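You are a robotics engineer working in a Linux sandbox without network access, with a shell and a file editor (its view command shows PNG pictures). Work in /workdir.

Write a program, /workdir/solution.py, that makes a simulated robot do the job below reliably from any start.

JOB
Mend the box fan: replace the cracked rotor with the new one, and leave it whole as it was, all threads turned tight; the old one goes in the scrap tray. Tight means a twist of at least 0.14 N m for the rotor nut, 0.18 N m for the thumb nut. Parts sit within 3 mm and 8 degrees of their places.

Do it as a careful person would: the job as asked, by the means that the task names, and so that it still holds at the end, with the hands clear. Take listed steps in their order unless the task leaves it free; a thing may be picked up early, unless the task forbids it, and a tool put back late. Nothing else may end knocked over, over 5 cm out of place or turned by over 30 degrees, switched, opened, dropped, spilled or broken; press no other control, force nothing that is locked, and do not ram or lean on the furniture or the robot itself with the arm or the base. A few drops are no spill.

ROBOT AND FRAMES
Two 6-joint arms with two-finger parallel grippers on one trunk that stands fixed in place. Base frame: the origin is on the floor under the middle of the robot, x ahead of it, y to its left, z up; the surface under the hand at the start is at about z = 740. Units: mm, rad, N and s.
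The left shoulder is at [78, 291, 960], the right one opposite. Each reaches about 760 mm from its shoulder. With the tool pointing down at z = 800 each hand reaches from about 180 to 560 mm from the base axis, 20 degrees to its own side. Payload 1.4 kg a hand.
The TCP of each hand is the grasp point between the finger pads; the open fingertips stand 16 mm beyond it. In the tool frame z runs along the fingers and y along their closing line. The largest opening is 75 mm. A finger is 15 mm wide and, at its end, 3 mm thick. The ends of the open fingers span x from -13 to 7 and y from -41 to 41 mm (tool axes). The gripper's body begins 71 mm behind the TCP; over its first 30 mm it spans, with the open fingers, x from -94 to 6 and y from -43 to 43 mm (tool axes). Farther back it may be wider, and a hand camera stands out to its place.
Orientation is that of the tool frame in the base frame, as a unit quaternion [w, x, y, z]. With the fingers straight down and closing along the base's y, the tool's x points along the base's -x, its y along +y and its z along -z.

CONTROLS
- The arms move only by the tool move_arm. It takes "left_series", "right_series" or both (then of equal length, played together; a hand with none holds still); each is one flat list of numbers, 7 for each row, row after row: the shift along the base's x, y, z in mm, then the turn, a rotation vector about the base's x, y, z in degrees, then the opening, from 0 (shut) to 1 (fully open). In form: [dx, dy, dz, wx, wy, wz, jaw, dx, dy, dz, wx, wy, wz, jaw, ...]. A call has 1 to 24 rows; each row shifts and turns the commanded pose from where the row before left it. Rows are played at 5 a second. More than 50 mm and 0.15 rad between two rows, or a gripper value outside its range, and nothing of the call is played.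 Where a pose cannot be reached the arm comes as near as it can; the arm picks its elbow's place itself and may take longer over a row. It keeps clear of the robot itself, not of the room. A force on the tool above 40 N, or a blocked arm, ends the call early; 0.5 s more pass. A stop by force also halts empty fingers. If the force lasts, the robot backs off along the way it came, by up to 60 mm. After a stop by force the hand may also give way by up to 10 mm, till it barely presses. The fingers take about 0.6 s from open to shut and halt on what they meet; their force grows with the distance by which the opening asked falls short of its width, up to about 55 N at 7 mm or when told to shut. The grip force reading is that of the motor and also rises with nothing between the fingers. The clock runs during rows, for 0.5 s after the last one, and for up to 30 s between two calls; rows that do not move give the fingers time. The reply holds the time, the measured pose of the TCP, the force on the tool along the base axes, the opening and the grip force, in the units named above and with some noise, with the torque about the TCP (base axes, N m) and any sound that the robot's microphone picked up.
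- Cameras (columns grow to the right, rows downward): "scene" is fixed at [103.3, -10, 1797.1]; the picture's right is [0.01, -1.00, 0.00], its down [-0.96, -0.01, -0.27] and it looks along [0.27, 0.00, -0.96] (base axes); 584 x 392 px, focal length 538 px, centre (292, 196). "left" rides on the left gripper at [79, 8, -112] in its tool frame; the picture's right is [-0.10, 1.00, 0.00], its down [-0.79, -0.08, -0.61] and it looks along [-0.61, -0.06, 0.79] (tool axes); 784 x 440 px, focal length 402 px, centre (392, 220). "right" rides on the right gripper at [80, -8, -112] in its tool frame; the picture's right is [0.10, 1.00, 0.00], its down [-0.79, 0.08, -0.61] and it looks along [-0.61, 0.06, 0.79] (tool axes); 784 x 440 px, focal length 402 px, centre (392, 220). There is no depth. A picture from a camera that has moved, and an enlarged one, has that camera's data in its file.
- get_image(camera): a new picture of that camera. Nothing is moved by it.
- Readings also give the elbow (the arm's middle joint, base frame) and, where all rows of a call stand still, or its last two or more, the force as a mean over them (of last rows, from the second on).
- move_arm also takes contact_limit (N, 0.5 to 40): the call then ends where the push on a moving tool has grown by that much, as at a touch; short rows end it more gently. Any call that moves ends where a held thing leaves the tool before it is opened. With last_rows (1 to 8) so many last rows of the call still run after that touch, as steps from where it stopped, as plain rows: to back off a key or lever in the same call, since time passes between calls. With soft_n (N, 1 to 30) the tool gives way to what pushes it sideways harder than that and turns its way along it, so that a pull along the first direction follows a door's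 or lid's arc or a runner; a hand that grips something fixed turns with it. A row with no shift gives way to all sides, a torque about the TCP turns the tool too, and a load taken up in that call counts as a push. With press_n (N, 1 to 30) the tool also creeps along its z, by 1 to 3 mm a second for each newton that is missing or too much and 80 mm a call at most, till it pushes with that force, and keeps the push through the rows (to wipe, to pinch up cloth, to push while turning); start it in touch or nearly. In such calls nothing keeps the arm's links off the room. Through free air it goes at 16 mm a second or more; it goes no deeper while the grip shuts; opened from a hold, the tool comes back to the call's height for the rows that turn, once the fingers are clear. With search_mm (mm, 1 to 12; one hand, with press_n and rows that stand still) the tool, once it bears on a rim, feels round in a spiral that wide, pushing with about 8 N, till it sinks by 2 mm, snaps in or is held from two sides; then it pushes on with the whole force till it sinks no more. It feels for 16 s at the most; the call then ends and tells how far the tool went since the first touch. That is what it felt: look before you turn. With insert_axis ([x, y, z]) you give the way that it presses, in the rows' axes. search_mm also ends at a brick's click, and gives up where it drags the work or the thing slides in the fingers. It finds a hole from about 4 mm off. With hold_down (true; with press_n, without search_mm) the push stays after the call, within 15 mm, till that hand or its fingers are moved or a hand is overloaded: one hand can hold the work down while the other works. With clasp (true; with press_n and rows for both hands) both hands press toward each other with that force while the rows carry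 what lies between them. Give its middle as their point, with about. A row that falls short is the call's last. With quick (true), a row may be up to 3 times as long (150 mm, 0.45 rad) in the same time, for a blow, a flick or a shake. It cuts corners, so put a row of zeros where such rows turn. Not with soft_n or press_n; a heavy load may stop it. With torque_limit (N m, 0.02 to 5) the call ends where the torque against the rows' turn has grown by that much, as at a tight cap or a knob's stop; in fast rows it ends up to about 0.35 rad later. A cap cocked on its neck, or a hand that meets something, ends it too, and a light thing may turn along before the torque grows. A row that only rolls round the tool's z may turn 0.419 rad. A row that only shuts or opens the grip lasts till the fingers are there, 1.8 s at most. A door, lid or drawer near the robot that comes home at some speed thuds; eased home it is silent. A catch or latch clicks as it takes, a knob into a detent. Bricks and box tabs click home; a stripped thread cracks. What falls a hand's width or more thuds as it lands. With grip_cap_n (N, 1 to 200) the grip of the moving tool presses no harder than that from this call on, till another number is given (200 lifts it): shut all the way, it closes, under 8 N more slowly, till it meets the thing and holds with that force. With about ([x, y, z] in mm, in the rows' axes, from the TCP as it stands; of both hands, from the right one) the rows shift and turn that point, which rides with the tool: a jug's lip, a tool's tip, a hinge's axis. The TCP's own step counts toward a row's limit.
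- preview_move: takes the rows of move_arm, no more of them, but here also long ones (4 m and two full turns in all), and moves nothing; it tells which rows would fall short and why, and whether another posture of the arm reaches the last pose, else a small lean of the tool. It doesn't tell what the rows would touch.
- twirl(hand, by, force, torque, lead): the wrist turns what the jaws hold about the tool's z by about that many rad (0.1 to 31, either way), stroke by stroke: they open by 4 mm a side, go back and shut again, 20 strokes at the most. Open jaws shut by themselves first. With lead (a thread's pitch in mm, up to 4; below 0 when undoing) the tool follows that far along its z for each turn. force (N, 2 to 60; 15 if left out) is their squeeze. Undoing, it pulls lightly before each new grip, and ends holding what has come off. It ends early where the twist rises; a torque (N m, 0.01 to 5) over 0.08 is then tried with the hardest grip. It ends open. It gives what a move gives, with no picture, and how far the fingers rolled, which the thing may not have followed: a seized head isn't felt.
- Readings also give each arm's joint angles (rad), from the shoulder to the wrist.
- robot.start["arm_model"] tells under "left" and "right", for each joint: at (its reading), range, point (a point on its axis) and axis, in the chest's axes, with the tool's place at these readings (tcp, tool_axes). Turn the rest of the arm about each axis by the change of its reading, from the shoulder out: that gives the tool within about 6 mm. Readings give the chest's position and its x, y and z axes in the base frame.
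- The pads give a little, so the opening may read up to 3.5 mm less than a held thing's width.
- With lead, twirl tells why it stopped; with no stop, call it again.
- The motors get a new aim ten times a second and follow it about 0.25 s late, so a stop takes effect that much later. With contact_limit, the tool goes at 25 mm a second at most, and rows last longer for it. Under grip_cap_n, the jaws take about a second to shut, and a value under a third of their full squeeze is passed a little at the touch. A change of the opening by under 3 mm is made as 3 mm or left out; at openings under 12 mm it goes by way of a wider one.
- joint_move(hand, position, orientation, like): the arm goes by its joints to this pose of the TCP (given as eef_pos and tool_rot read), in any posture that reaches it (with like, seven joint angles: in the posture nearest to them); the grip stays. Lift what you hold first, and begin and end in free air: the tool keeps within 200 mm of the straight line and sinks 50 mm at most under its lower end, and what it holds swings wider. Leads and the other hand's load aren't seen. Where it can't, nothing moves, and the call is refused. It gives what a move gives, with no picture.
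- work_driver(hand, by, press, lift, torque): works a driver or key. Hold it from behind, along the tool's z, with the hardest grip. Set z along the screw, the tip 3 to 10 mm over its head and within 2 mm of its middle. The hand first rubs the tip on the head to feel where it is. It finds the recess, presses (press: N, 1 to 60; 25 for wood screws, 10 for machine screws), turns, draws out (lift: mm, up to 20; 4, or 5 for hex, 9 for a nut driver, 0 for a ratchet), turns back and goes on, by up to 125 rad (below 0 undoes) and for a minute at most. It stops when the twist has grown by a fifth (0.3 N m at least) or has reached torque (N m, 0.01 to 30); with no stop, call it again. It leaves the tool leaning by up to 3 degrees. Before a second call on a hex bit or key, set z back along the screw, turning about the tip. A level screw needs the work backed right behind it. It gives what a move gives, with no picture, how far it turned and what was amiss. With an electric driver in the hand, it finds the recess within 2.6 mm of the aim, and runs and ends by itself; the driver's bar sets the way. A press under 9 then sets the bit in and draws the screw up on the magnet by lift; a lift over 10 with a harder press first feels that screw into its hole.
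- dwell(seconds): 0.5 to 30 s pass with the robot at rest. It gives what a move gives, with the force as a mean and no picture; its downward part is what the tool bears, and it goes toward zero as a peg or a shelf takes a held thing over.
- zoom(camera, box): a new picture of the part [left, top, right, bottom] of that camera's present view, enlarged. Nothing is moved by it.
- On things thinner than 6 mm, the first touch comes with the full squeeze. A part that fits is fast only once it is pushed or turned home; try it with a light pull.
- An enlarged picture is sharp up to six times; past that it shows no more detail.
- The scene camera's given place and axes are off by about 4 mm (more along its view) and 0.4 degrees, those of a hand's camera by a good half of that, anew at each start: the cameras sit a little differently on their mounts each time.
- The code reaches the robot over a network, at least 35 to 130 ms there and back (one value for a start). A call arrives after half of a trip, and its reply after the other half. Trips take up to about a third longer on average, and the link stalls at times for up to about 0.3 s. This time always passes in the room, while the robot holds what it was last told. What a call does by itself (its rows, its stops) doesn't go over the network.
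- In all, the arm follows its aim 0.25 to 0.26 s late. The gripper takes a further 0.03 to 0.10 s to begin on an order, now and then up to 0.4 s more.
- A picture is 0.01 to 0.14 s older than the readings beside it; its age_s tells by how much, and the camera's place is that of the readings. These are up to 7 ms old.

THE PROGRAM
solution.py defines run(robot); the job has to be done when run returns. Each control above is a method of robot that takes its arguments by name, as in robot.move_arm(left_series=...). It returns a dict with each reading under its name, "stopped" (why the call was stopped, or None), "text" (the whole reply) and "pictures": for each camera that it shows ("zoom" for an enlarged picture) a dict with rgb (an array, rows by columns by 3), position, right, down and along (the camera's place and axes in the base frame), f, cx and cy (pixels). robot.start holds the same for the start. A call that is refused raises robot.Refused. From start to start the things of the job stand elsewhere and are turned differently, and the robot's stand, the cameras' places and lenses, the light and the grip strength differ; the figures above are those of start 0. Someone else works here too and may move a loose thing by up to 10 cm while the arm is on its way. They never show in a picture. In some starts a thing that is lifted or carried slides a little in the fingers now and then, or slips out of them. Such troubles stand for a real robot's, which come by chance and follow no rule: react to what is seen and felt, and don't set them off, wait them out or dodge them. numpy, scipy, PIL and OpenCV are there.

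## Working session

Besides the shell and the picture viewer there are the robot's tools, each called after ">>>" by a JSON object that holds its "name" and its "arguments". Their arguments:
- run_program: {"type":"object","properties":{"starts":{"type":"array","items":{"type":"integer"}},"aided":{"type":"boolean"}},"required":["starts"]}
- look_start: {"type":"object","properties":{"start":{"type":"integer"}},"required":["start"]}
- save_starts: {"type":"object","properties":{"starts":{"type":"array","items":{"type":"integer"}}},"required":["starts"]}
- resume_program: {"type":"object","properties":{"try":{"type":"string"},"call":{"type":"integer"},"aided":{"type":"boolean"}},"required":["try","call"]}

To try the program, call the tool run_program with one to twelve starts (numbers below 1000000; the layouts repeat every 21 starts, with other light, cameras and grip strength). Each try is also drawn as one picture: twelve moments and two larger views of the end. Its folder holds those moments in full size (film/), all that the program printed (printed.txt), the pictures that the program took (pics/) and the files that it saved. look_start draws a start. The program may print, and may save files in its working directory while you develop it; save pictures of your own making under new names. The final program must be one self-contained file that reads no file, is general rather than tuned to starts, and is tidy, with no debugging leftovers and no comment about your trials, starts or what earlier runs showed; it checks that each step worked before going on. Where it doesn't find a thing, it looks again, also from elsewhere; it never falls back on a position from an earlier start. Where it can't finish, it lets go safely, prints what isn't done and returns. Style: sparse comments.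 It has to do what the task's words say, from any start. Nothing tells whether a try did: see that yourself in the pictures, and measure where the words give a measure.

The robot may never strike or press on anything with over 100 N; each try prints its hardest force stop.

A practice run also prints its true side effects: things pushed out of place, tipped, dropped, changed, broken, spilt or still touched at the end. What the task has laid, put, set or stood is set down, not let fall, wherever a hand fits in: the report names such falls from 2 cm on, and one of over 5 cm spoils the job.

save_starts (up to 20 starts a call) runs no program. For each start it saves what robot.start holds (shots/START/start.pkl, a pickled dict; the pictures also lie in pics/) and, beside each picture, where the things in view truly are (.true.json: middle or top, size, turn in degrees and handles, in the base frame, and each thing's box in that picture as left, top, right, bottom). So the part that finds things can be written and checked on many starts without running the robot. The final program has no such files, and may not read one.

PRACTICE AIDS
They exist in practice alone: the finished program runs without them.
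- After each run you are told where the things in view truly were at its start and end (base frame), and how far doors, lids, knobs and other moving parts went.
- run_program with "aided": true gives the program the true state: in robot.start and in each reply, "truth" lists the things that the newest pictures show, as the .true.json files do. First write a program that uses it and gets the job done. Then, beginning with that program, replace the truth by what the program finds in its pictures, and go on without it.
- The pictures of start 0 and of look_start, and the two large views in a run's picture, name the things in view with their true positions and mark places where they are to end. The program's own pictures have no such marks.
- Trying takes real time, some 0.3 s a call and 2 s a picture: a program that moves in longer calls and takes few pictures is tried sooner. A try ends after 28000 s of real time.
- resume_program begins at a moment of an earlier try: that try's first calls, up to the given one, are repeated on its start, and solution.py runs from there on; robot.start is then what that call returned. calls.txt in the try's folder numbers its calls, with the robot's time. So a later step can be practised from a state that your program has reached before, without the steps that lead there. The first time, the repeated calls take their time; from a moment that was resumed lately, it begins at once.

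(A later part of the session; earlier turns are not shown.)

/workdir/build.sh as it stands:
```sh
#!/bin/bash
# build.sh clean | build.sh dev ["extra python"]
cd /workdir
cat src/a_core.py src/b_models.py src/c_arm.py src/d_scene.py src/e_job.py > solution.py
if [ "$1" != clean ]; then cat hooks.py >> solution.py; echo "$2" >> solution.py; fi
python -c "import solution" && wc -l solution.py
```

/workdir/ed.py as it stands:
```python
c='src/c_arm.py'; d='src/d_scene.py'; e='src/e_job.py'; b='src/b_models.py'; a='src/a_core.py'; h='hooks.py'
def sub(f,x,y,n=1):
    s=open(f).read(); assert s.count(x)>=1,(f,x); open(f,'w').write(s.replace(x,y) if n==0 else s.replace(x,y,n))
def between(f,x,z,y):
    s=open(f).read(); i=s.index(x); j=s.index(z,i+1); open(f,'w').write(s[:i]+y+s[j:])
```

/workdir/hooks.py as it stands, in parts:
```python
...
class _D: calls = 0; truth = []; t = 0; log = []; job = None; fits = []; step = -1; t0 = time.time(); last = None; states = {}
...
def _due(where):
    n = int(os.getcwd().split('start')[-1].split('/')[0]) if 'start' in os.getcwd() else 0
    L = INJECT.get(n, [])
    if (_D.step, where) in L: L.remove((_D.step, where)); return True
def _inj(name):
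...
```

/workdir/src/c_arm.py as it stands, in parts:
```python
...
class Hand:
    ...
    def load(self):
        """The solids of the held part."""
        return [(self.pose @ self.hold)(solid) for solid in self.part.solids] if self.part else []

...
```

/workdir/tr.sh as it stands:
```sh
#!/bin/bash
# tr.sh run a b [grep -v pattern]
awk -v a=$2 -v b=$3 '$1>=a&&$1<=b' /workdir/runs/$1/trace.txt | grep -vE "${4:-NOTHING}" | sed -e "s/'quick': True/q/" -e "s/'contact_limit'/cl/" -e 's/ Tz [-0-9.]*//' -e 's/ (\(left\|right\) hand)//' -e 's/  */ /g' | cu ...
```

```bash
cd /workdir && python - <<'EOF'
from ed import *
sub(h,'''    n = int(os.getcwd().split('start')[-1].split('/')[0]) if 'start' in os.getcwd() else 0
    L = INJECT.get(n, [])
''','''    T = [t for t in _D.start.get('truth', []) if t['name'] == 'new rotor' and 'centre' in t]
    L = INJECT.get(int(T[0]['centre'][0]), []) if T else []
''')
EOF
cat > /tmp/inj.py <<'EOF'
INJECT = {364:[(1,'spot'),(8,'risen'),(11,'lifted'),(13,'over')], 418:[(1,'lifted'),(9,'risen'),(10,'over')], 368:[(2,'lifted'),(7,'halfway'),(9,'over')],
 509:[(5,'spot'),(8,'lifted'),(14,'over')], 416:[(5,'lifted'),(11,'risen'),(12,'halfway')], 302:[(6,'lifted'),(10,'risen'),(11,'over')], 327:[(7,'lifted'),(9,'lifted'),(12,'over')],
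 610:[(6,'spot'),(8,'halfway'),(14,'risen')], 523:[(3,'risen'),(10,'lifted')], 350:[(4,'spot'),(7,'spot'),(10,'halfway')], 503:[(6,'risen'),(9,'halfway')], 367:[(7,'risen'),(8,'over')]}
EOF
python - <<'EOF'
import pickle
for s in (105,106,107,109,110,111,112,116,120,121,122,117):
    st=pickle.load(open('/workdir/runs/033_start%d/state_0.pkl'%s,'rb'))['start']
    print(s,[t['centre'] for t in st['truth'] if t['name']=='new rotor'])
EOF
./build.sh dev "$(cat /tmp/inj.py)"
```

```text
105 [[364.0, 324.0, 751.0]]
106 [[418.0, 445.0, 751.0]]
107 [[368.0, 110.0, 751.0]]
109 [[509.0, 155.0, 751.0]]
110 [[416.0, 127.0, 751.0]]
111 [[302.0, 187.0, 751.0]]
112 [[327.0, 175.0, 751.0]]
116 [[610.0, 287.0, 751.0]]
120 [[523.0, 147.0, 751.0]]
121 [[350.0, 169.0, 751.0]]
122 [[503.0, 279.0, 751.0]]
117 [[367.0, 334.0, 751.0]]
1889 solution.py
```

>>> {"name": "run_program", "arguments": {"starts": [126,127,128,130,131,132,133,137,141,142,143,138], "aided": true}}

```text
start 126: the program ran to its end; ended at 1691 s after 1065 calls; force stops 0; side effects: none; picture: runs/034_start126/film.png
truly, at the start (base frame, mm): new rotor middle [364.0, 324.0, 751.0], turned -42.0 degrees; wire guard middle [358.0, 10.0, 807.0], turned -90.0 degrees; rotor nut middle [358.0, 10.0, 792.0], turned -90.0 degrees; thumb nut middle [301.0, 67.0, 813.0], turned -90.0 degrees; thumb nut middle [415.0, 67.0, 813.0], turned -90.0 degrees; thumb nut middle [301.0, -47.0, 813.0], turned -90.0 degrees; thumb nut middle [415.0, -47.0, 813.0], turned -90.0 degrees; cracked rotor middle [358.0, 10.0, 773.0], turned -90.0 degrees; scrap tray top [418.0, -290.0, 744.0], turned -90.0 degrees; box fan case middle [358.0, 10.0, 781.0], turned -90.0 degrees; scrap tray middle [418.0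, -290.0, 757.0], turned -90.0 degrees; box fan leaflet middle [663.0, 91.0, 873.0], turned -76.0 degrees
truly, at the end (base frame, mm): new rotor middle [358.0, 10.0, 773.0], turned -91.0 degrees; wire guard middle [357.0, 9.0, 807.0], turned -90.0 degrees; rotor nut middle [357.0, 10.0, 792.0], turned -83.0 degrees; thumb nut middle [300.0, 67.0, 813.0], turned -107.0 degrees; thumb nut middle [414.0, 67.0, 813.0], turned -115.0 degrees; thumb nut middle [300.0, -47.0, 813.0], turned -116.0 degrees; thumb nut middle [414.0, -47.0, 813.0], turned -106.0 degrees; cracked rotor middle [421.0, -292.0, 755.0], turned -136.0 degrees; scrap tray top [418.0, -290.0, 744.0], turned -90.0 degrees; scrap tray middle [418.0, -290.0, 757.0], turned -90.0 degrees; box fan case middle [357.0, 10.0, 781.0], turned -90.0 degrees
inject spot first thumb nut call 89
  [call 91, t 153, step 1] Trouble: the first thumb nut slipped out of the fingers
inject risen new rotor call 463
  [call 465, t 786, step 8] Trouble: the new rotor slipped out of the fingers
inject lifted first thumb nut call 657
  [call 659, t 1041, step 11] Trouble: the first thumb nut slipped out of the fingers
  [call 767, t 1216, step 12] Trouble: the third thumb nut is not where it was
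inject over second thumb nut call 881
  [call 883, t 1398, step 13] Trouble: the second thumb nut slipped out of the fingers
The fan is mended.
calls 1065 t 1690.9 real 1932

start 127: the program ran to its end; ended at 1471 s after 975 calls; force stops 0; side effects: none; picture: runs/034_start127/film.png
truly, at the start (base frame, mm): new rotor middle [418.0, 445.0, 751.0], turned -68.0 degrees; wire guard middle [458.0, 110.0, 807.0], turned -90.0 degrees; thumb nut middle [401.0, 167.0, 813.0], turned -90.0 degrees; thumb nut middle [515.0, 167.0, 813.0], turned -90.0 degrees; thumb nut middle [401.0, 53.0, 813.0], turned -90.0 degrees; thumb nut middle [515.0, 53.0, 813.0], turned -90.0 degrees; cracked rotor middle [458.0, 110.0, 773.0], turned -90.0 degrees; scrap tray top [518.0, -190.0, 744.0], turned -90.0 degrees; box fan case middle [458.0, 110.0, 781.0], turned -90.0 degrees; scrap tray middle [518.0, -190.0, 757.0], turned -90.0 degrees; box fan leaflet middle [726.0, 103.0, 873.0], turned -92.0 degrees
truly, at the end (base frame, mm): new rotor middle [458.0, 110.0, 773.0], turned -119.0 degrees; wire guard middle [456.0, 105.0, 822.0], turned -86.0 degrees; rotor nut middle [458.0, 110.0, 792.0], turned -79.0 degrees; thumb nut middle [399.0, 262.0, 750.0], turned -38.0 degrees; thumb nut middle [485.0, 265.0, 750.0], turned 7.0 degrees; thumb nut middle [343.0, -30.0, 750.0], turned -167.0 degrees; thumb nut middle [340.0, 69.0, 750.0], turned -92.0 degrees; cracked rotor middle [519.0, -190.0, 755.0], turned -119.0 degrees; scrap tray top [518.0, -190.0, 744.0], turned -90.0 degrees; scrap tray middle [518.0, -190.0, 757.0], turned -90.0 degrees; box fan case middle [458.0, 110.0, 781.0], turned -89.0 degrees
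inject lifted first thumb nut call 86
  [call 88, t 153, step 1] Trouble: the first thumb nut slipped out of the fingers
  [call 367, t 645, step 5] Trouble: there is no room for the guard
  [call 396, t 683, step 5] Trouble: there is no room for the guard
  [call 425, t 722, step 5] Trouble: there is no room for the guard
  [call 454, t 761, step 5] Trouble: there is no room for the guard
  [call 571, t 963, step 8] Trouble: the new rotor is not where it was
inject risen rotor nut call 635
  [call 637, t 1034, step 9] Trouble: the rotor nut slipped out of the fingers
inject over guard call 749
  [call 751, t 1215, step 10] Trouble: the guard slipped out of the fingers
  [call 795, t 1267, step 10] Trouble: the guard is nowhere to be seen
  [call 839, t 1318, step 10] Trouble: the guard is nowhere to be seen
  [call 883, t 1369, step 10] Trouble: the guard is nowhere to be seen
  [call 927, t 1417, step 10] Trouble: the guard is nowhere to be seen
  [call 970, t 1464, step 10] Trouble: the guard is nowhere to be seen
Not done: fit the guard; fit the first thumb nut; fit the third thumb nut; fit the second thumb nut; fit the fourth thumb nut
calls 975 t 1470.8 real 1723

start 128: the program ran to its end; ended at 264 s after 156 calls; force stops 0; side effects: bf nut0 is still touched; picture: runs/034_start128/film.png
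truly, at the start (base frame, mm): new rotor middle [368.0, 110.0, 751.0], turned -25.0 degrees; wire guard middle [458.0, -90.0, 807.0], turned -90.0 degrees; rotor nut middle [458.0, -90.0, 792.0], turned -90.0 degrees; thumb nut middle [401.0, -33.0, 813.0], turned -90.0 degrees; thumb nut middle [515.0, -33.0, 813.0], turned -90.0 degrees; thumb nut middle [401.0, -147.0, 813.0], turned -90.0 degrees; thumb nut middle [515.0, -147.0, 813.0], turned -90.0 degrees; cracked rotor middle [458.0, -90.0, 773.0], turned -90.0 degrees; scrap tray top [518.0, -390.0, 744.0], turned -90.0 degrees; box fan case middle [458.0, -90.0, 781.0], turned -90.0 degrees; scrap tray middle [518.0, -390.0, 757.0], turned -90.0 degrees
truly, at the end (base frame, mm): new rotor middle [368.0, 110.0, 751.0], turned -25.0 degrees; wire guard middle [458.0, -90.0, 807.0], turned -90.0 degrees; rotor nut middle [458.0, -90.0, 792.0], turned -90.0 degrees; thumb nut middle [401.0, -33.0, 819.0], turned -81.0 degrees; thumb nut middle [485.0, -242.0, 750.0], turned -99.0 degrees; thumb nut middle [401.0, -147.0, 813.0], turned -90.0 degrees; cracked rotor middle [458.0, -90.0, 773.0], turned -89.0 degrees; scrap tray top [518.0, -390.0, 744.0], turned -90.0 degrees; box fan case middle [458.0, -90.0, 781.0], turned -90.0 degrees; box fan leaflet middle [771.0, -22.0, 873.0], turned -93.0 degrees; scrap tray middle [518.0, -390.0, 757.0], turned -90.0 degrees
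inject lifted second thumb nut call 154
^^^^^^^^^^^^
  File "solution.py", line 1781, in _ins
    r = _ins0(s, view, hand); h = standing([0, 0, 0], tool_yaw(hand.pose)).inverse() @ Pose(R=hand.pose.R) @ hand.hold
  File "solution.py", line 1220, in inspect
    fit = Fit(view, part.edges, expected, cov, grip.t)
  File "solution.py", line 1763, in _fit
    _Fit0(s, view, model, *a, **k); _D.fits.append(s)
    ~~~~~^^^^^^^^^^^^^^^^^^^^^^^^^
  File "solution.py", line 351, in __init__
    edges = model(pose.inverse()(view.camera.t))
                                 ^^^^^^^^^^^
AttributeError: 'NoneType' object has no attribute 'camera'

calls 156 t 263.8 real 374

start 130: the program ran to its end; ended at 1533 s after 1006 calls; force stops 0; side effects: none; picture: runs/034_start130/film.png
truly, at the start (base frame, mm): new rotor middle [509.0, 155.0, 751.0], turned 42.0 degrees; wire guard middle [458.0, -40.0, 807.0], turned -90.0 degrees; rotor nut middle [458.0, -40.0, 792.0], turned -90.0 degrees; thumb nut middle [401.0, 17.0, 813.0], turned -90.0 degrees; thumb nut middle [515.0, 17.0, 813.0], turned -90.0 degrees; thumb nut middle [401.0, -97.0, 813.0], turned -90.0 degrees; thumb nut middle [515.0, -97.0, 813.0], turned -90.0 degrees; cracked rotor middle [458.0, -40.0, 773.0], turned -90.0 degrees; scrap tray top [518.0, -340.0, 744.0], turned -90.0 degrees; box fan case middle [458.0, -40.0, 781.0], turned -90.0 degrees; scrap tray middle [518.0, -340.0, 757.0], turned -90.0 degrees
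truly, at the end (base frame, mm): new rotor middle [459.0, -40.0, 773.0], turned 18.0 degrees; wire guard middle [459.0, -39.0, 807.0], turned -90.0 degrees; rotor nut middle [458.0, -40.0, 792.0], turned -84.0 degrees; thumb nut middle [402.0, 18.0, 813.0], turned -114.0 degrees; thumb nut middle [516.0, 17.0, 813.0], turned 84.0 degrees; thumb nut middle [401.0, -96.0, 813.0], turned -109.0 degrees; thumb nut middle [646.0, -61.0, 753.0], turned 175.0 degrees; cracked rotor middle [520.0, -339.0, 755.0], turned -132.0 degrees; scrap tray top [518.0, -340.0, 744.0], turned -90.0 degrees; scrap tray middle [518.0, -340.0, 757.0], turned -90.0 degrees; box fan case middle [458.0, -40.0, 781.0], turned -90.0 degrees
inject spot guard call 318
  [call 320, t 549, step 5] Trouble: the guard slipped out of the fingers
inject lifted new rotor call 465
  [call 467, t 755, step 8] Trouble: the new rotor slipped out of the fingers
inject over fourth thumb nut call 941
  [call 943, t 1450, step 14] Trouble: the fourth thumb nut slipped out of the fingers
  [call 957, t 1464, step 14] Trouble: the fourth thumb nut is out of reach
  [call 968, t 1478, step 14] Trouble: the fourth thumb nut is out of reach
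  [call 979, t 1492, step 14] Trouble: the fourth thumb nut is out of reach
  [call 990, t 1506, step 14] Trouble: the fourth thumb nut is out of reach
  [call 1001, t 1521, step 14] Trouble: the fourth thumb nut is out of reach
Not done: fit the fourth thumb nut
calls 1006 t 1533.2 real 1816

start 131: the program ran to its end; ended at 1741 s after 1146 calls; force stops 0; side effects: none; picture: runs/034_start131/film.png
truly, at the start (base frame, mm): new rotor middle [416.0, 127.0, 751.0], turned 66.0 degrees; wire guard middle [408.0, -40.0, 807.0], turned -90.0 degrees; rotor nut middle [408.0, -40.0, 792.0], turned -90.0 degrees; thumb nut middle [351.0, 17.0, 813.0], turned -90.0 degrees; thumb nut middle [465.0, 17.0, 813.0], turned -90.0 degrees; thumb nut middle [351.0, -97.0, 813.0], turned -90.0 degrees; thumb nut middle [465.0, -97.0, 813.0], turned -90.0 degrees; cracked rotor middle [408.0, -40.0, 773.0], turned -90.0 degrees; scrap tray top [468.0, -340.0, 744.0], turned -90.0 degrees; box fan case middle [408.0, -40.0, 781.0], turned -90.0 degrees; scrap tray middle [468.0, -340.0, 757.0], turned -90.0 degrees
truly, at the end (base frame, mm): new rotor middle [407.0, -40.0, 773.0], turned 48.0 degrees; wire guard middle [408.0, -41.0, 807.0], turned -90.0 degrees; rotor nut middle [407.0, -41.0, 792.0], turned -78.0 degrees; thumb nut middle [350.0, 16.0, 813.0], turned -111.0 degrees; thumb nut middle [464.0, 16.0, 813.0], turned 130.0 degrees; thumb nut middle [350.0, -98.0, 813.0], turned 144.0 degrees; thumb nut middle [464.0, -97.0, 813.0], turned -100.0 degrees; cracked rotor middle [469.0, -341.0, 755.0], turned -130.0 degrees; scrap tray top [467.0, -339.0, 744.0], turned -90.0 degrees; scrap tray middle [467.0, -339.0, 757.0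], turned -90.0 degrees; box fan case middle [407.0, -41.0, 781.0], turned -90.0 degrees
inject lifted guard call 294
  [call 296, t 524, step 5] Trouble: the guard slipped out of the fingers
inject risen first thumb nut call 649
  [call 651, t 986, step 11] Trouble: the first thumb nut slipped out of the fingers
inject halfway third thumb nut call 780
  [call 782, t 1178, step 12] Trouble: the third thumb nut slipped out of the fingers
  [call 848, t 1275, step 12] Trouble: the fingers did not get round the third thumb nut
The fan is mended.
calls 1146 t 1740.8 real 2068

start 132: the program ran to its end; ended at 1542 s after 992 calls; force stops 0; side effects: none; picture: runs/034_start132/film.png
truly, at the start (base frame, mm): new rotor middle [302.0, 187.0, 751.0], turned 84.0 degrees; wire guard middle [358.0, -40.0, 807.0], turned -90.0 degrees; rotor nut middle [358.0, -40.0, 792.0], turned -90.0 degrees; thumb nut middle [301.0, 17.0, 813.0], turned -90.0 degrees; thumb nut middle [415.0, 17.0, 813.0], turned -90.0 degrees; thumb nut middle [301.0, -97.0, 813.0], turned -90.0 degrees; thumb nut middle [415.0, -97.0, 813.0], turned -90.0 degrees; cracked rotor middle [358.0, -40.0, 773.0], turned -90.0 degrees; scrap tray top [418.0, -340.0, 744.0], turned -90.0 degrees; box fan case middle [358.0, -40.0, 781.0], turned -90.0 degrees; scrap tray middle [418.0, -340.0, 757.0], turned -90.0 degrees; box fan leaflet middle [623.0, 3.0, 873.0], turned -92.0 degrees
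truly, at the end (base frame, mm): new rotor middle [358.0, -41.0, 773.0], turned 59.0 degrees; wire guard middle [358.0, -41.0, 807.0], turned -90.0 degrees; rotor nut middle [357.0, -41.0, 792.0], turned -20.0 degrees; thumb nut middle [300.0, 16.0, 813.0], turned -112.0 degrees; thumb nut middle [414.0, 17.0, 813.0], turned -110.0 degrees; thumb nut middle [301.0, -98.0, 813.0], turned -102.0 degrees; thumb nut middle [415.0, -97.0, 813.0], turned -107.0 degrees; cracked rotor middle [419.0, -338.0, 755.0], turned -139.0 degrees; scrap tray top [418.0, -340.0, 744.0], turned -90.0 degrees; scrap tray middle [418.0, -340.0, 757.0], turned -90.0 degrees; box fan case middle [357.0, -41.0, 781.0], turned -90.0 degrees
inject lifted rotor nut call 344
  [call 346, t 636, step 6] Trouble: the rotor nut slipped out of the fingers
inject risen guard call 591
  [call 593, t 938, step 10] Trouble: the guard slipped out of the fingers
inject over first thumb nut call 650
  [call 652, t 1002, step 11] Trouble: the first thumb nut slipped out of the fingers
The fan is mended.
calls 992 t 1542.2 real 1846

start 133: the program ran to its end; ended at 1595 s after 1015 calls; force stops 0; side effects: none; picture: runs/034_start133/film.png
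truly, at the start (base frame, mm): new rotor middle [327.0, 175.0, 751.0], turned 84.0 degrees; wire guard middle [458.0, 10.0, 807.0], turned -90.0 degrees; rotor nut middle [458.0, 10.0, 792.0], turned -90.0 degrees; thumb nut middle [401.0, 67.0, 813.0], turned -90.0 degrees; thumb nut middle [515.0, 67.0, 813.0], turned -90.0 degrees; thumb nut middle [401.0, -47.0, 813.0], turned -90.0 degrees; thumb nut middle [515.0, -47.0, 813.0], turned -90.0 degrees; cracked rotor middle [458.0, 10.0, 773.0], turned -90.0 degrees; scrap tray top [518.0, -290.0, 744.0], turned -90.0 degrees; box fan case middle [458.0, 10.0, 781.0], turned -90.0 degrees; scrap tray middle [518.0, -290.0, 757.0], turned -90.0 degrees; box fan leaflet middle [717.0, 123.0, 873.0], turned -103.0 degrees
truly, at the end (base frame, mm): new rotor middle [457.0, 10.0, 773.0], turned 71.0 degrees; wire guard middle [458.0, 10.0, 807.0], turned -90.0 degrees; rotor nut middle [457.0, 10.0, 792.0], turned 131.0 degrees; thumb nut middle [400.0, 67.0, 813.0], turned -98.0 degrees; thumb nut middle [514.0, 67.0, 813.0], turned -104.0 degrees; thumb nut middle [401.0, -47.0, 813.0], turned -102.0 degrees; thumb nut middle [515.0, -47.0, 813.0], turned 119.0 degrees; cracked rotor middle [520.0, -291.0, 755.0], turned -126.0 degrees; scrap tray top [518.0, -290.0, 744.0], turned -90.0 degrees; scrap tray middle [518.0, -290.0, 757.0], turned -90.0 degrees; box fan case middle [457.0, 10.0, 781.0], turned -90.0 degrees
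inject lifted cracked rotor call 409
  [call 411, t 711, step 7] Trouble: the cracked rotor slipped out of the fingers
  [call 501, t 815, step 9] Trouble: the rotor nut is not where it was
inject lifted rotor nut call 535
  [call 537, t 854, step 9] Trouble: the rotor nut slipped out of the fingers
inject over third thumb nut call 764
  [call 766, t 1193, step 12] Trouble: the third thumb nut slipped out of the fingers
  [call 789, t 1219, step 12] Trouble: stopped in row 7 (right hand): the held thing left the tool; the commanded pose is now the measured one
The fan is mended.
calls 1015 t 1595.2 real 1981

start 137: the program ran to its end; ended at 874 s after 567 calls; force stops 0; side effects: none; picture: runs/034_start137/film.png
truly, at the start (base frame, mm): new rotor middle [610.0, 287.0, 751.0], turned -78.0 degrees; wire guard middle [458.0, 10.0, 807.0], turned -90.0 degrees; rotor nut middle [458.0, 10.0, 792.0], turned -90.0 degrees; thumb nut middle [401.0, 67.0, 813.0], turned -90.0 degrees; thumb nut middle [515.0, 67.0, 813.0], turned -90.0 degrees; thumb nut middle [401.0, -47.0, 813.0], turned -90.0 degrees; thumb nut middle [515.0, -47.0, 813.0], turned -90.0 degrees; cracked rotor middle [458.0, 10.0, 773.0], turned -90.0 degrees; scrap tray top [518.0, -290.0, 744.0], turned -90.0 degrees; box fan case middle [458.0, 10.0, 781.0], turned -90.0 degrees; scrap tray middle [518.0, -290.0, 757.0], turned -90.0 degrees
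truly, at the end (base frame, mm): new rotor middle [536.0, 146.0, 761.0], turned -78.0 degrees; wire guard middle [418.0, 303.0, 747.0], turned -44.0 degrees; rotor nut middle [329.0, 12.0, 747.0], turned -153.0 degrees; thumb nut middle [396.0, 162.0, 750.0], turned -49.0 degrees; thumb nut middle [469.0, 163.0, 750.0], turned -156.0 degrees; thumb nut middle [326.0, -62.0, 750.0], turned -91.0 degrees; thumb nut middle [453.0, -140.0, 750.0], turned 56.0 degrees; cracked rotor middle [519.0, -290.0, 755.0], turned -124.0 degrees; scrap tray top [518.0, -290.0, 744.0], turned -90.0 degrees; scrap tray middle [518.0, -290.0, 757.0], turned -90.0 degrees; box fan case middle [458.0, 10.0, 781.0], turned -89.0 degrees
inject spot rotor nut call 363
  [call 365, t 642, step 6] Trouble: the rotor nut slipped out of the fingers
inject halfway new rotor call 461
  [call 463, t 757, step 8] Trouble: the new rotor slipped out of the fingers
  [call 483, t 779, step 8] Trouble: the new rotor is not where it was
  [call 503, t 803, step 8] Trouble: the new rotor is not where it was
  [call 523, t 825, step 8] Trouble: the new rotor is not where it was
  [call 542, t 846, step 8] Trouble: the new rotor is not where it was
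  [call 561, t 867, step 8] Trouble: the new rotor is not where it was
Not done: fit the new rotor; fit the rotor nut; fit the guard; fit the first thumb nut; fit the third thumb nut; fit the second thumb nut; fit the fourth thumb nut
calls 567 t 874.1 real 1017

start 141: the program ran to its end; ended at 1407 s after 780 calls; force stops 0; side effects: bf nut2 on the floor; picture: runs/034_start141/film.png
truly, at the start (base frame, mm): new rotor middle [523.0, 147.0, 751.0], turned -35.0 degrees; wire guard middle [458.0, -40.0, 807.0], turned -90.0 degrees; rotor nut middle [458.0, -40.0, 792.0], turned -90.0 degrees; thumb nut middle [401.0, 17.0, 813.0], turned -90.0 degrees; thumb nut middle [515.0, 17.0, 813.0], turned -90.0 degrees; thumb nut middle [401.0, -97.0, 813.0], turned -90.0 degrees; thumb nut middle [515.0, -97.0, 813.0], turned -90.0 degrees; cracked rotor middle [458.0, -40.0, 773.0], turned -90.0 degrees; scrap tray top [518.0, -340.0, 744.0], turned -90.0 degrees; scrap tray middle [518.0, -340.0, 757.0], turned -90.0 degrees; box fan case middle [458.0, -40.0, 781.0], turned -90.0 degrees
truly, at the end (base frame, mm): new rotor middle [523.0, 147.0, 751.0], turned -35.0 degrees; wire guard middle [457.0, -40.0, 807.0], turned -90.0 degrees; rotor nut middle [457.0, -40.0, 792.0], turned -90.0 degrees; thumb nut middle [330.0, 26.0, 750.0], turned -87.0 degrees; thumb nut middle [414.0, 114.0, 750.0], turned 158.0 degrees; thumb nut middle [514.0, -97.0, 813.0], turned -90.0 degrees; cracked rotor middle [457.0, -40.0, 773.0], turned -89.0 degrees; scrap tray top [518.0, -340.0, 744.0], turned -90.0 degrees; scrap tray middle [518.0, -340.0, 757.0], turned -90.0 degrees; box fan case middle [457.0, -40.0, 781.0], turned -90.0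 degrees
inject risen third thumb nut call 214
  [call 216, t 385, step 3] Trouble: the third thumb nut slipped out of the fingers
  [call 362, t 638, step 3] Trouble: the third thumb nut is nowhere to be seen
  [call 430, t 781, step 3] Trouble: a pose is out of reach
  [call 504, t 930, step 3] Trouble: a pose is out of reach
  [call 639, t 1175, step 3] Trouble: a pose is out of reach
  [call 775, t 1394, step 3] Trouble: the third thumb nut is nowhere to be seen
Not done: take off the third thumb nut; take off the fourth thumb nut; take off the guard; take off the rotor nut; lay the cracked rotor in the scrap tray; fit the new rotor; fit the rotor nut; fit the guard; fit the first thumb nut; fit the third thumb nut; fit the second thumb nut; fit the fourth thumb nut
calls 780 t 1406.5 real 1696

start 142: the program ran to its end; ended at 1753 s after 1061 calls; force stops 0; side effects: none; picture: runs/034_start142/film.png
truly, at the start (base frame, mm): new rotor middle [350.0, 169.0, 751.0], turned -150.0 degrees; wire guard middle [358.0, -40.0, 807.0], turned -90.0 degrees; rotor nut middle [358.0, -40.0, 792.0], turned -90.0 degrees; thumb nut middle [301.0, 17.0, 813.0], turned -90.0 degrees; thumb nut middle [415.0, 17.0, 813.0], turned -90.0 degrees; thumb nut middle [301.0, -97.0, 813.0], turned -90.0 degrees; thumb nut middle [415.0, -97.0, 813.0], turned -90.0 degrees; cracked rotor middle [358.0, -40.0, 773.0], turned -90.0 degrees; scrap tray top [418.0, -340.0, 744.0], turned -90.0 degrees; box fan case middle [358.0, -40.0, 781.0], turned -90.0 degrees; scrap tray middle [418.0, -340.0, 757.0], turned -90.0 degrees; box fan leaflet middle [646.0, 35.0, 873.0], turned -90.0 degrees
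truly, at the end (base frame, mm): new rotor middle [358.0, -40.0, 773.0], turned -174.0 degrees; wire guard middle [358.0, -40.0, 807.0], turned -90.0 degrees; rotor nut middle [358.0, -40.0, 792.0], turned -81.0 degrees; thumb nut middle [300.0, 16.0, 813.0], turned 114.0 degrees; thumb nut middle [414.0, 17.0, 813.0], turned -114.0 degrees; thumb nut middle [415.0, -97.0, 813.0], turned -108.0 degrees; cracked rotor middle [419.0, -340.0, 755.0], turned -138.0 degrees; scrap tray top [418.0, -340.0, 744.0], turned -90.0 degrees; scrap tray middle [418.0, -340.0, 757.0], turned -90.0 degrees; box fan case middle [358.0, -40.0, 781.0], turned -90.0 degrees
inject spot fourth thumb nut call 257
  [call 259, t 515, step 4] Trouble: the fourth thumb nut slipped out of the fingers
inject spot cracked rotor call 421
  [call 423, t 767, step 7] Trouble: the cracked rotor slipped out of the fingers
inject halfway guard call 606
  [call 608, t 1018, step 10] Trouble: the guard slipped out of the fingers
  [call 814, t 1349, step 13] Trouble: stopped in row 1 (left hand): the held thing left the tool; the commanded pose is now the measured one
  [call 836, t 1380, step 13] Trouble: the second thumb nut is not where it was
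  [call 888, t 1453, step 13] Trouble: a pose is out of reach
  [call 894, t 1459, step 13] Trouble: a pose is out of reach
The fan is mended.
calls 1061 t 1753.1 real 2091

start 143: the program ran to its end; ended at 867 s after 563 calls; force stops 0; side effects: none; picture: runs/034_start143/film.png
truly, at the start (base frame, mm): new rotor middle [503.0, 279.0, 751.0], turned 80.0 degrees; wire guard middle [408.0, 110.0, 807.0], turned -90.0 degrees; rotor nut middle [408.0, 110.0, 792.0], turned -90.0 degrees; thumb nut middle [351.0, 167.0, 813.0], turned -90.0 degrees; thumb nut middle [465.0, 167.0, 813.0], turned -90.0 degrees; thumb nut middle [351.0, 53.0, 813.0], turned -90.0 degrees; thumb nut middle [465.0, 53.0, 813.0], turned -90.0 degrees; cracked rotor middle [408.0, 110.0, 773.0], turned -90.0 degrees; scrap tray top [468.0, -190.0, 744.0], turned -90.0 degrees; box fan case middle [408.0, 110.0, 781.0], turned -90.0 degrees; scrap tray middle [468.0, -190.0, 757.0], turned -90.0 degrees; box fan leaflet middle [710.0, 83.0, 873.0], turned -92.0 degrees
truly, at the end (base frame, mm): new rotor middle [503.0, 279.0, 751.0], turned 80.0 degrees; wire guard middle [409.0, 410.0, 747.0], turned -30.0 degrees; rotor nut middle [451.0, 141.0, 786.0], turned -53.0 degrees; thumb nut middle [332.0, 246.0, 750.0], turned -50.0 degrees; thumb nut middle [389.0, 264.0, 750.0], turned 10.0 degrees; thumb nut middle [311.0, -38.0, 750.0], turned -158.0 degrees; thumb nut middle [379.0, -37.0, 750.0], turned -135.0 degrees; cracked rotor middle [408.0, 110.0, 773.0], turned -101.0 degrees; scrap tray top [468.0, -190.0, 744.0], turned -90.0 degrees; box fan case middle [408.0, 110.0, 781.0], turned -89.0 degrees; scrap tray middle [468.0, -190.0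, 757.0], turned -90.0 degrees
inject risen rotor nut call 341
  [call 343, t 648, step 6] Trouble: the rotor nut slipped out of the fingers
  [call 386, t 689, step 6] Trouble: the rotor nut is nowhere to be seen
  [call 429, t 732, step 6] Trouble: the rotor nut is nowhere to be seen
  [call 472, t 776, step 6] Trouble: the rotor nut is nowhere to be seen
  [call 515, t 819, step 6] Trouble: the rotor nut is nowhere to be seen
  [call 558, t 862, step 6] Trouble: the rotor nut is nowhere to be seen
Not done: take off the rotor nut; lay the cracked rotor in the scrap tray; fit the new rotor; fit the rotor nut; fit the guard; fit the first thumb nut; fit the third thumb nut; fit the second thumb nut; fit the fourth thumb nut
calls 563 t 867.1 real 938

start 138: the program ran to its end; ended at 946 s after 647 calls; force stops 0; side effects: none; picture: runs/034_start138/film.png
truly, at the start (base frame, mm): new rotor middle [367.0, 334.0, 751.0], turned 116.0 degrees; wire guard middle [358.0, 110.0, 807.0], turned -90.0 degrees; rotor nut middle [358.0, 110.0, 792.0], turned -90.0 degrees; thumb nut middle [301.0, 167.0, 813.0], turned -90.0 degrees; thumb nut middle [415.0, 167.0, 813.0], turned -90.0 degrees; thumb nut middle [301.0, 53.0, 813.0], turned -90.0 degrees; thumb nut middle [415.0, 53.0, 813.0], turned -90.0 degrees; cracked rotor middle [358.0, 110.0, 773.0], turned -90.0 degrees; scrap tray top [418.0, -190.0, 744.0], turned -90.0 degrees; box fan case middle [358.0, 110.0, 781.0], turned -90.0 degrees; scrap tray middle [418.0, -190.0, 757.0], turned -90.0 degrees; box fan leaflet middle [662.0, 3.0, 873.0], turned -89.0 degrees
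truly, at the end (base frame, mm): new rotor middle [347.0, 122.0, 797.0], turned 70.0 degrees; wire guard middle [418.0, 517.0, 747.0], turned -16.0 degrees; rotor nut middle [456.0, 288.0, 747.0], turned -49.0 degrees; thumb nut middle [322.0, 246.0, 750.0], turned -54.0 degrees; thumb nut middle [416.0, 248.0, 750.0], turned 7.0 degrees; thumb nut middle [307.0, -43.0, 750.0], turned -145.0 degrees; thumb nut middle [362.0, -25.0, 750.0], turned -120.0 degrees; cracked rotor middle [418.0, -192.0, 755.0], turned -124.0 degrees; scrap tray top [418.0, -190.0, 744.0], turned -90.0 degrees; scrap tray middle [418.0, -190.0, 757.0], turned -90.0 degrees; box fan case middle [358.0, 110.0, 781.0], turned -90.0 degrees
inject risen cracked rotor call 372
  [call 374, t 644, step 7] Trouble: the cracked rotor slipped out of the fingers
inject over new rotor call 438
  [call 440, t 715, step 8] Trouble: the new rotor slipped out of the fingers
  [call 481, t 760, step 8] Trouble: the new rotor is nowhere to be seen
  [call 522, t 807, step 8] Trouble: the new rotor is nowhere to be seen
  [call 563, t 852, step 8] Trouble: the new rotor is nowhere to be seen
  [call 603, t 897, step 8] Trouble: the new rotor is nowhere to be seen
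  [call 643, t 942, step 8] Trouble: the new rotor is nowhere to be seen
Not done: fit the new rotor; fit the rotor nut; fit the guard; fit the first thumb nut; fit the third thumb nut; fit the second thumb nut; fit the fourth thumb nut
calls 647 t 946.2 real 1115
```

```bash
cd /workdir && W=300 ./tr.sh 034_start142 795 900 'look ' | cut -c1-300
```

```text
 795 1330.3 mv r 8 [ 38.7 -240.1 149.1 2.5 6.3 -144.7] jaw 35 {q} F [ 1.4 -2.1 0.7] gap 34.9 0.0 
 796 1332.6 mv l 7 [ 7.8 -54.3 -206.8 -0.2 0.1 -4.5] jaw 48 {q} F [ 0. -0.5 2.5] gap 48.0 0.1 
 798 1333.8 follow True 62/65 61/65 second thumb nut at [-24.8 321.7 2.3] yaw 46.5 tilt 0.1 | est-true [1.2 2.7 2.3] yaw -31.0 tilt 0
 799 1335.4 mv l 1 [ 2.9 0.2 -27.4 0.1 0.1 -0.1] jaw 48 F [ 1.6 -0.5 -1.2] gap 48.0 0.1 
 801 1336.5 follow True 58/68 58/68 second thumb nut at [-25.9 321.8 3.1] yaw 46.5 tilt 0.0 | est-true [0.1 2.8 3.1] yaw -31.0 tilt 0
 802 1338.6 mv l 5 [ -0.5 0. -21.4 -0. -0. -0. ] jaw 48 {cl: 14.0} F [-0.5 -0.4 1.2] gap 48.0 0.1 
 804 1339.8 follow True 54/71 55/71 second thumb nut at [-27.1 321.8 3.4] yaw 46.5 tilt 0.1 | est-true [-1.1 2.8 3.4] yaw -31.0 tilt 0
 805 1341.0 mv l 1 [ 0.1 -0.5 -0. -0.1 -0.1 -0.2] jaw 48 F [-0.8 0. 1.5] gap 48.0 0.1 
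 806 1341.9 mv l 1 [ 0.5 -0.5 -0.1 -0.1 -0.1 -0.2] jaw 48 F [-1.8 0.1 1.4] gap 48.0 0.1 
 807 1342.7 mv l 1 [ 0.7 -0.1 0.6 -0.1 -0.2 0.2] jaw 48 F [ 0.9 -0.9 -0.9] gap 48.0 0.1 
 808 1343.6 mv l 1 [ 0.5 -0.1 0.4 0.1 -0.1 0. ] jaw 48 F [ 0. 0.2 -1.3] gap 48.0 0.0 
 809 1344.9 mv l 2 [0. 0. 0. 0. 0. 0.] jaw 20 F [0.5 0.3 1.6] gap 24.0 44.7 
 810 1345.8 mv l 1 [ 0.7 -0.8 25.2 -0.1 -0.1 -0.2] jaw 20 F [ 2.1 -0.1 -3.5] gap 24.0 44.4 
 812 1346.9 inspect True 35/35 hold [-1.1 0.1 -0.1] [-0.3 -0.1] second thumb nut at [-26.3 320.8 27.5] yaw 46.5 tilt 0.3 | est-true [-0.4 1.8 3.5] yaw -31.0 tilt 0
 812 1346.9 >> insert left
 813 1348.3 mv l 2 [-1.2 -0.2 80.4 0. 0.1 0. ] jaw 20 F [ 1.8 1.2 -3.4] gap 24.6 0.0 
 814 1349.1 mv l 6 [ -32.5 -266.7 3.1 -0.1 -0. -45.7] jaw 20 {'quick': False} F [-2.4 1.3 -0.3] gap 19.5 0.1 ['heard: thud', 'stopped in row 1: the held thing left the tool; the commanded pose is now the measured one']
 814 1349.1 !! TROUBLE stopped in row 1: the held thing left the tool; the commanded pose is now the measured one
 814 1349.1 >> recover
 815 1350.2 mv l 1 [0. 0. 0. 0. 0. 0.] jaw 20 F [ 0. 0.2 -0.4] gap 19.5 0.0 
 816 1351.4 mv l 2 [-0. -0.1 0.1 -0. -0. 0. ] jaw 30 F [ 0.9 0.4 -0.4] gap 29.4 0.1 
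 817 1352.3 mv r 1 [0. 0. 0. 0. 0. 0.] jaw 35 F [ 0.3 0.6 -0.3] gap 34.9 0.0 
 818 1353.5 mv r 2 [ 0.7 -0.1 0.5 0.1 -0.2 0. ] jaw 45 F [-0.9 -0.3 -1.8] gap 44.8 0.1 
 818 1353.5 >> put_on second thumb nut
 818 1353.5 >> search second thumb nut
 819 1354.5 mv r 1 [-1.4 0. -1.1 -0.2 0.5 -0.3] jaw 45 {q} F [2.3 0. 0.7] gap 44.8 0.1 
 820 1355.6 mv l 2 [40.2 -4.7 50.4 1.1 10. -0.6] jaw 30 {q} F [-4.6 0.6 -0.6] gap 29.4 0.1 
 823 1358.4 mv l 3 [-46.8 73.7 96. 0.5 -9.5 7.2] jaw 30 {q} F [ 0.8 0.1 -3.1] gap 29.4 0.0 
 824 1358.4 >> examine [-24.7 294.8 14. ]
 825 1360.6 mv l 6 [ 24.2 -8.1 -150.3 -5.3 -2.7 -100.6] jaw 30 {q} F [-4.2 -1.3 -0.9] gap 29.4 0.2 
 828 1363.3 mv l 3 [-60.2 -8.7 1.3 -0.6 -0.8 45.2] jaw 30 {q} F [3. 0.8 0.9] gap 29.4 0.0 
 831 1367.1 mv l 7 [ 15.5 -134. 4.4 -3.3 -3.2 119.9] jaw 30 {q} F [-1.8 2.4 -1.4] gap 29.4 0.1 
 833 1368.3 examine True second thumb nut at [-27.1 304.1 13.3] yaw -88.0 tilt 89.9 | est-true [-0.1 -2.9 0.3] yaw 9.0 tilt 90 head -85
 833 1368.3 >> pick second thumb nut left -38 -84.8
 834 1378.7 mv l 12 [ 33.1 55.8 -56.6 12.4 47.5 -149.4] jaw 48 {q} F [-1.2 0.1 1.3] gap 48.6 0.0 
 836 1379.9 follow False 0/80 0/81 second thumb nut at [-27.1 304.1 13.3] yaw -88.0 tilt 89.9 | est-true [-44.1 -58.9 0.3] yaw 74.0 tilt 90
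 836 1379.9 !! TROUBLE the second thumb nut is not where it was
 836 1379.9 >> recover
 837 1381.0 mv l 1 [0. 0. 0. 0. 0. 0.] jaw 48 F [-0.4 -0.1 1.3] gap 48.6 0.0 
 838 1382.1 mv l 2 [-0.1 0.1 -0.3 -0.2 0.1 0.1] jaw 59 F [-1. 0. -0.1] gap 58.6 0.0 
 839 1383.2 mv l 2 [-1. 1.3 57.4 0.1 -0.1 0.1] jaw 59 F [ 0.6 -0.6 -2.2] gap 58.6 0.1 
 840 1384.0 mv r 1 [0. 0. 0. 0. 0. 0.] jaw 45 F [0. 0.7 0.1] gap 44.8 0.1 
 841 1385.3 mv r 2 [ 0.1 -0.4 0.2 0.1 -0.2 0.1] jaw 55 F [-0.1 1.1 0.9] gap 54.7 0.0 
 841 1385.3 >> put_on second thumb nut
 841 1385.3 >> search second thumb nut
 841 1385.3 >> examine [-26.1 294.1 13.3]
 842 1386.3 mv r 1 [-0.6 0.9 -0.7 -0.2 0.4 -0.2] jaw 55 {q} F [-1.7 -0.2 -1.9] gap 54.7 0.1 
 843 1387.9 mv l 4 [ 8.5 89.5 -2.1 -60.7 3.7 -16.6] jaw 59 {q} F [-2.5 -1.2 -0.9] gap 58.6 0.1 
 846 1390.5 mv l 3 [-57.9 -13.2 -1.7 -0.9 -0.9 45.4] jaw 59 {q} F [3.2 2.3 0.4] gap 58.6 0.1 
 849 1393.9 mv l 6 [ 16.3 -134.9 2.9 -3.9 -3.1 119.5] jaw 59 {q} F [-3.4 2.5 -0.1] gap 58.6 0.0 
 851 1395.0 examine False second thumb nut at [-27.1 304.1 13.3] yaw -88.0 tilt 89.9 | est-true [-44.1 -58.9 0.3] yaw 74.0 tilt 90 head -85
 852 1403.6 mv l 4 [ 67.3 64.7 49.7 -5.9 18. -74.6] jaw 59 {q} F [ 5.3 -1.1 1.7] gap 58.6 0.1 
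 854 1404.7 >> examine [ 21.9 353. 14. ]
 855 1406.8 mv l 5 [ 6.5 143.1 -50.6 -11.5 -9.4 -79.1] jaw 59 {q} F [-4.8 -3.2 0. ] gap 58.6 0.0 
 858 1410.5 mv l 6 [ -58.5 -118. -0.2 -2.7 -4.1 120.8] jaw 59 {q} F [-3.3 1.7 -0.6] gap 58.6 0.2 
 861 1413.2 mv l 3 [ 67.5 -36.4 1.6 -1.8 -1.7 59.3] jaw 59 {q} F [-1.1 1.5 -1.1] gap 58.6 0.0 
 863 1414.3 examine True second thumb nut at [ 31.2 350.6 13.7] yaw 169.8 tilt 89.9 | est-true [3.5 0.1 0.7] yaw 74.0 tilt 90 head 164
 863 1414.3 >> pick second thumb nut left 38 344.2
 864 1424.6 mv l 9 [ -14.1 80.5 -59.5 10. -5.6 -106.5] jaw 48 {q} F [-1.1 -0.3 3.2] gap 48.6 0.0 
 866 1425.7 follow True 60/64 60/64 second thumb nut at [ 27.7 351.7 14.7] yaw 163.0 tilt 89.8 | est-true [0.1 1.5 1.7] yaw 74.0 tilt 90
 867 1427.0 mv l 1 [ -1.8 0.5 -27.2 -0.1 -0.2 -0.2] jaw 48 F [-2.4 -0.3 3. ] gap 48.6 0.1 
 869 1428.1 follow True 61/66 64/66 second thumb nut at [ 26.7 352.2 15.3] yaw 163.3 tilt 89.8 | est-true [-0.9 1.9 2.3] yaw 74.0 tilt 90
 870 1429.9 mv l 1 [-0.9 1.2 1.4 0. -0. 0. ] jaw 48 F [ 0.8 -1.2 -2.4] gap 48.6 0.2 
 871 1431.6 mv l 5 [ 0.6 0.1 -22.4 0. -0.1 0. ] jaw 48 {cl: 14.0} F [-2.2 -0.6 1.1] gap 48.6 0.0 
 873 1432.8 follow True 59/66 60/66 second thumb nut at [ 25.9 351.9 15.5] yaw 161.1 tilt 89.8 | est-true [-1.7 1.6 2.5] yaw 74.0 tilt 90
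 874 1435.0 mv l 2 [0. 0. 0. 0. 0. 0.] jaw 16 F [-3.3 -0.5 1.8] gap 23.7 46.3 
 875 1435.8 mv l 1 [-0.9 -0.4 25.4 -0. 0. -0. ] jaw 16 F [ 1.2 -1.2 -4.1] gap 23.7 46.4 
 877 1437.0 inspect True 28/31 hold [-0.5 0. -1.7] [-57.3 0.8] second thumb nut at [ 26.1 352.1 41. ] yaw 163.7 tilt 89.6 | est-true [-0.5 1.8 3.1] yaw 74.0 tilt 90
 877 1437.0 >> park left 
 878 1439.1 mv l 2 [-2.3 -0.2 80.4 0. 0.4 0. ] jaw 16 F [ 0.4 0.6 -4.2] gap 23.7 46.9 
 879 1443.0 mv l 16 [ 51.9 -221.8 -52.3 -29. 63.1 74.6] jaw 16 {'quick': False} F [-0.5 0.2 1.8] gap 23.7 46.9 
 881 1444.2 inspect True 28/31 hold [-2. -0. 0.] [-13.8 0.9] second thumb nut at [ 58.9 137.9 57.7] yaw -119.5 tilt 14.0 | est-true [-2.5 0.9 -0.6] yaw 164.0 tilt 15
 881 1444.2 >> set_down left [415. 92.5 740. ] 59.7
 882 1445.5 mv l 1 [ 1. -0.6 -43.5 -0.1 0. 0. ] jaw 16 F [-7. 1.1 1.2] gap 23.7 46.4 
 884 1446.7 inspect True 31/31 hold [-2. 0. -0.] [-13.7 0.8] second thumb nut at [ 60.1 136.5 13.6] yaw -119.6 tilt 13.9 | est-true [-4.2 0.5 0.3] yaw 164.0 tilt 15
 885 1449.4 mv l 8 [ -0.9 0.6 -21.8 -0.2 0.1 0.1] jaw 16 {cl: 10.0} F [-1.4 3. 6.6] gap 23.7 46.7 
 886 1450.7 mv l 2 [0. 0. 0. 0. 0. 0.] jaw 42 F [ 4.4 0.2 -0.2] gap 41.6 0.0 
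 886 1450.7 let go second thumb nut [ 57.1 135.3 -1.4]
 886 1450.7 >> search second thumb nut
 886 1450.7 >> examine [ 57.1 135.3 8.6]
 887 1452.0 mv l 3 [ -5.2 -0.2 116.7 -0.7 0.9 0.4] jaw 42 F [ 1.4 -0.2 -2.2] gap 41.6 0.0 
 888 1453.1 mv l 10 [ 37.9 61.1 4.1 -14.1 -33.1 -181.8] jaw 42 {q} F [-8.8 2.1 -0.5] gap 41.6 0.2 ['left hand out of reach, approached as far as the arm can: row 2 (row 2: joint 4 at its end (1 is at the shoulder); short by 3.0 mm and 0.122 rad)']
 888 1453.1 !! TROUBLE a pose is out of reach
 888 1453.1 >> recover
 889 1453.9 mv l 1 [0. 0. 0. 0. 0. 0.] jaw 42 F [-4.4 0.4 -1.5] gap 41.6 0.0 
 890 1455.3 mv l 2 [ 0.1 -0. 0.2 -0. -0. 0. ] jaw 52 F [-4.6 1.7 0. ] gap 51.8 0.1 
 891 1456.1 mv r 1 [0. 0. 0. 0. 0. 0.] jaw 55 F [ 0.3 -0.6 -0.4] gap 54.7 0.0 
 892 1457.5 mv r 2 [ 0.4 0.1 -0.1 -0. -0.1 0.1] jaw 65 F [-0.1 0. 0.3] gap 64.6 0.0 
 892 1457.5 >> put_on second thumb nut
 892 1457.5 >> search second thumb nut
 892 1457.5 >> examine [ 57.1 135.3 8.6]
 893 1458.5 mv r 1 [-0.7 -0. 0.3 0.1 0.1 -0.3] jaw 65 {q} F [ 2.3 -0.4 1.3] gap 64.6 0.0 
 894 1459.4 mv l 8 [ 16.9 57.5 2.1 -19.9 -32.1 -137.5] jaw 52 {q} F [-4. 1.9 -0.8] gap 51.8 0.0 ['left hand out of reach, approached as far as the arm can: row 1 (row 1: joint 4 at its end (1 is at the shoulder); short by 6.0 mm and 0.262 rad)']
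 894 1459.4 !! TROUBLE a pose is out of reach
 894 1459.4 >> recover
 895 1460.2 mv l 1 [0. 0. 0. 0. 0. 0.] jaw 52 F [-1.4 0.8 0.3] gap 51.8 0.0 
 896 1461.5 mv l 2 [ 0.9 0.4 0.4 0.2 -0.2 -0.3] jaw 62 F [-1.7 0.5 -1.2] gap 61.8 0.0 
 897 1462.3 mv r 1 [0. 0. 0. 0. 0. 0.] jaw 65 F [ 1.4 -0.6 0.8] gap 64.6 0.1 
 898 1463.6 mv r 2 [-0.3 -0.1 -0.2 -0. -0. -0. ] jaw 75 F [2.4 0.1 0.6] gap 74.9 0.0 
 898 1463.6 >> put_on second thumb nut
 898 1463.6 >> search second thumb nut
 898 1463.6 >> examine [ 57.1 135.3 8.6]
 899 1464.7 mv r 1 [0.3 0.2 0.4 0. 0. 0.1] jaw 75 {q} F [-0.9 -0.7 -1.9] gap 74.9 0.0 
 900 1466.8 mv l 7 [ -1.5 58.8 1.9 -17.8 -36. -118.7] jaw 62 {q} F [-2.6 0. -0.5] gap 61.8 0.0 
```

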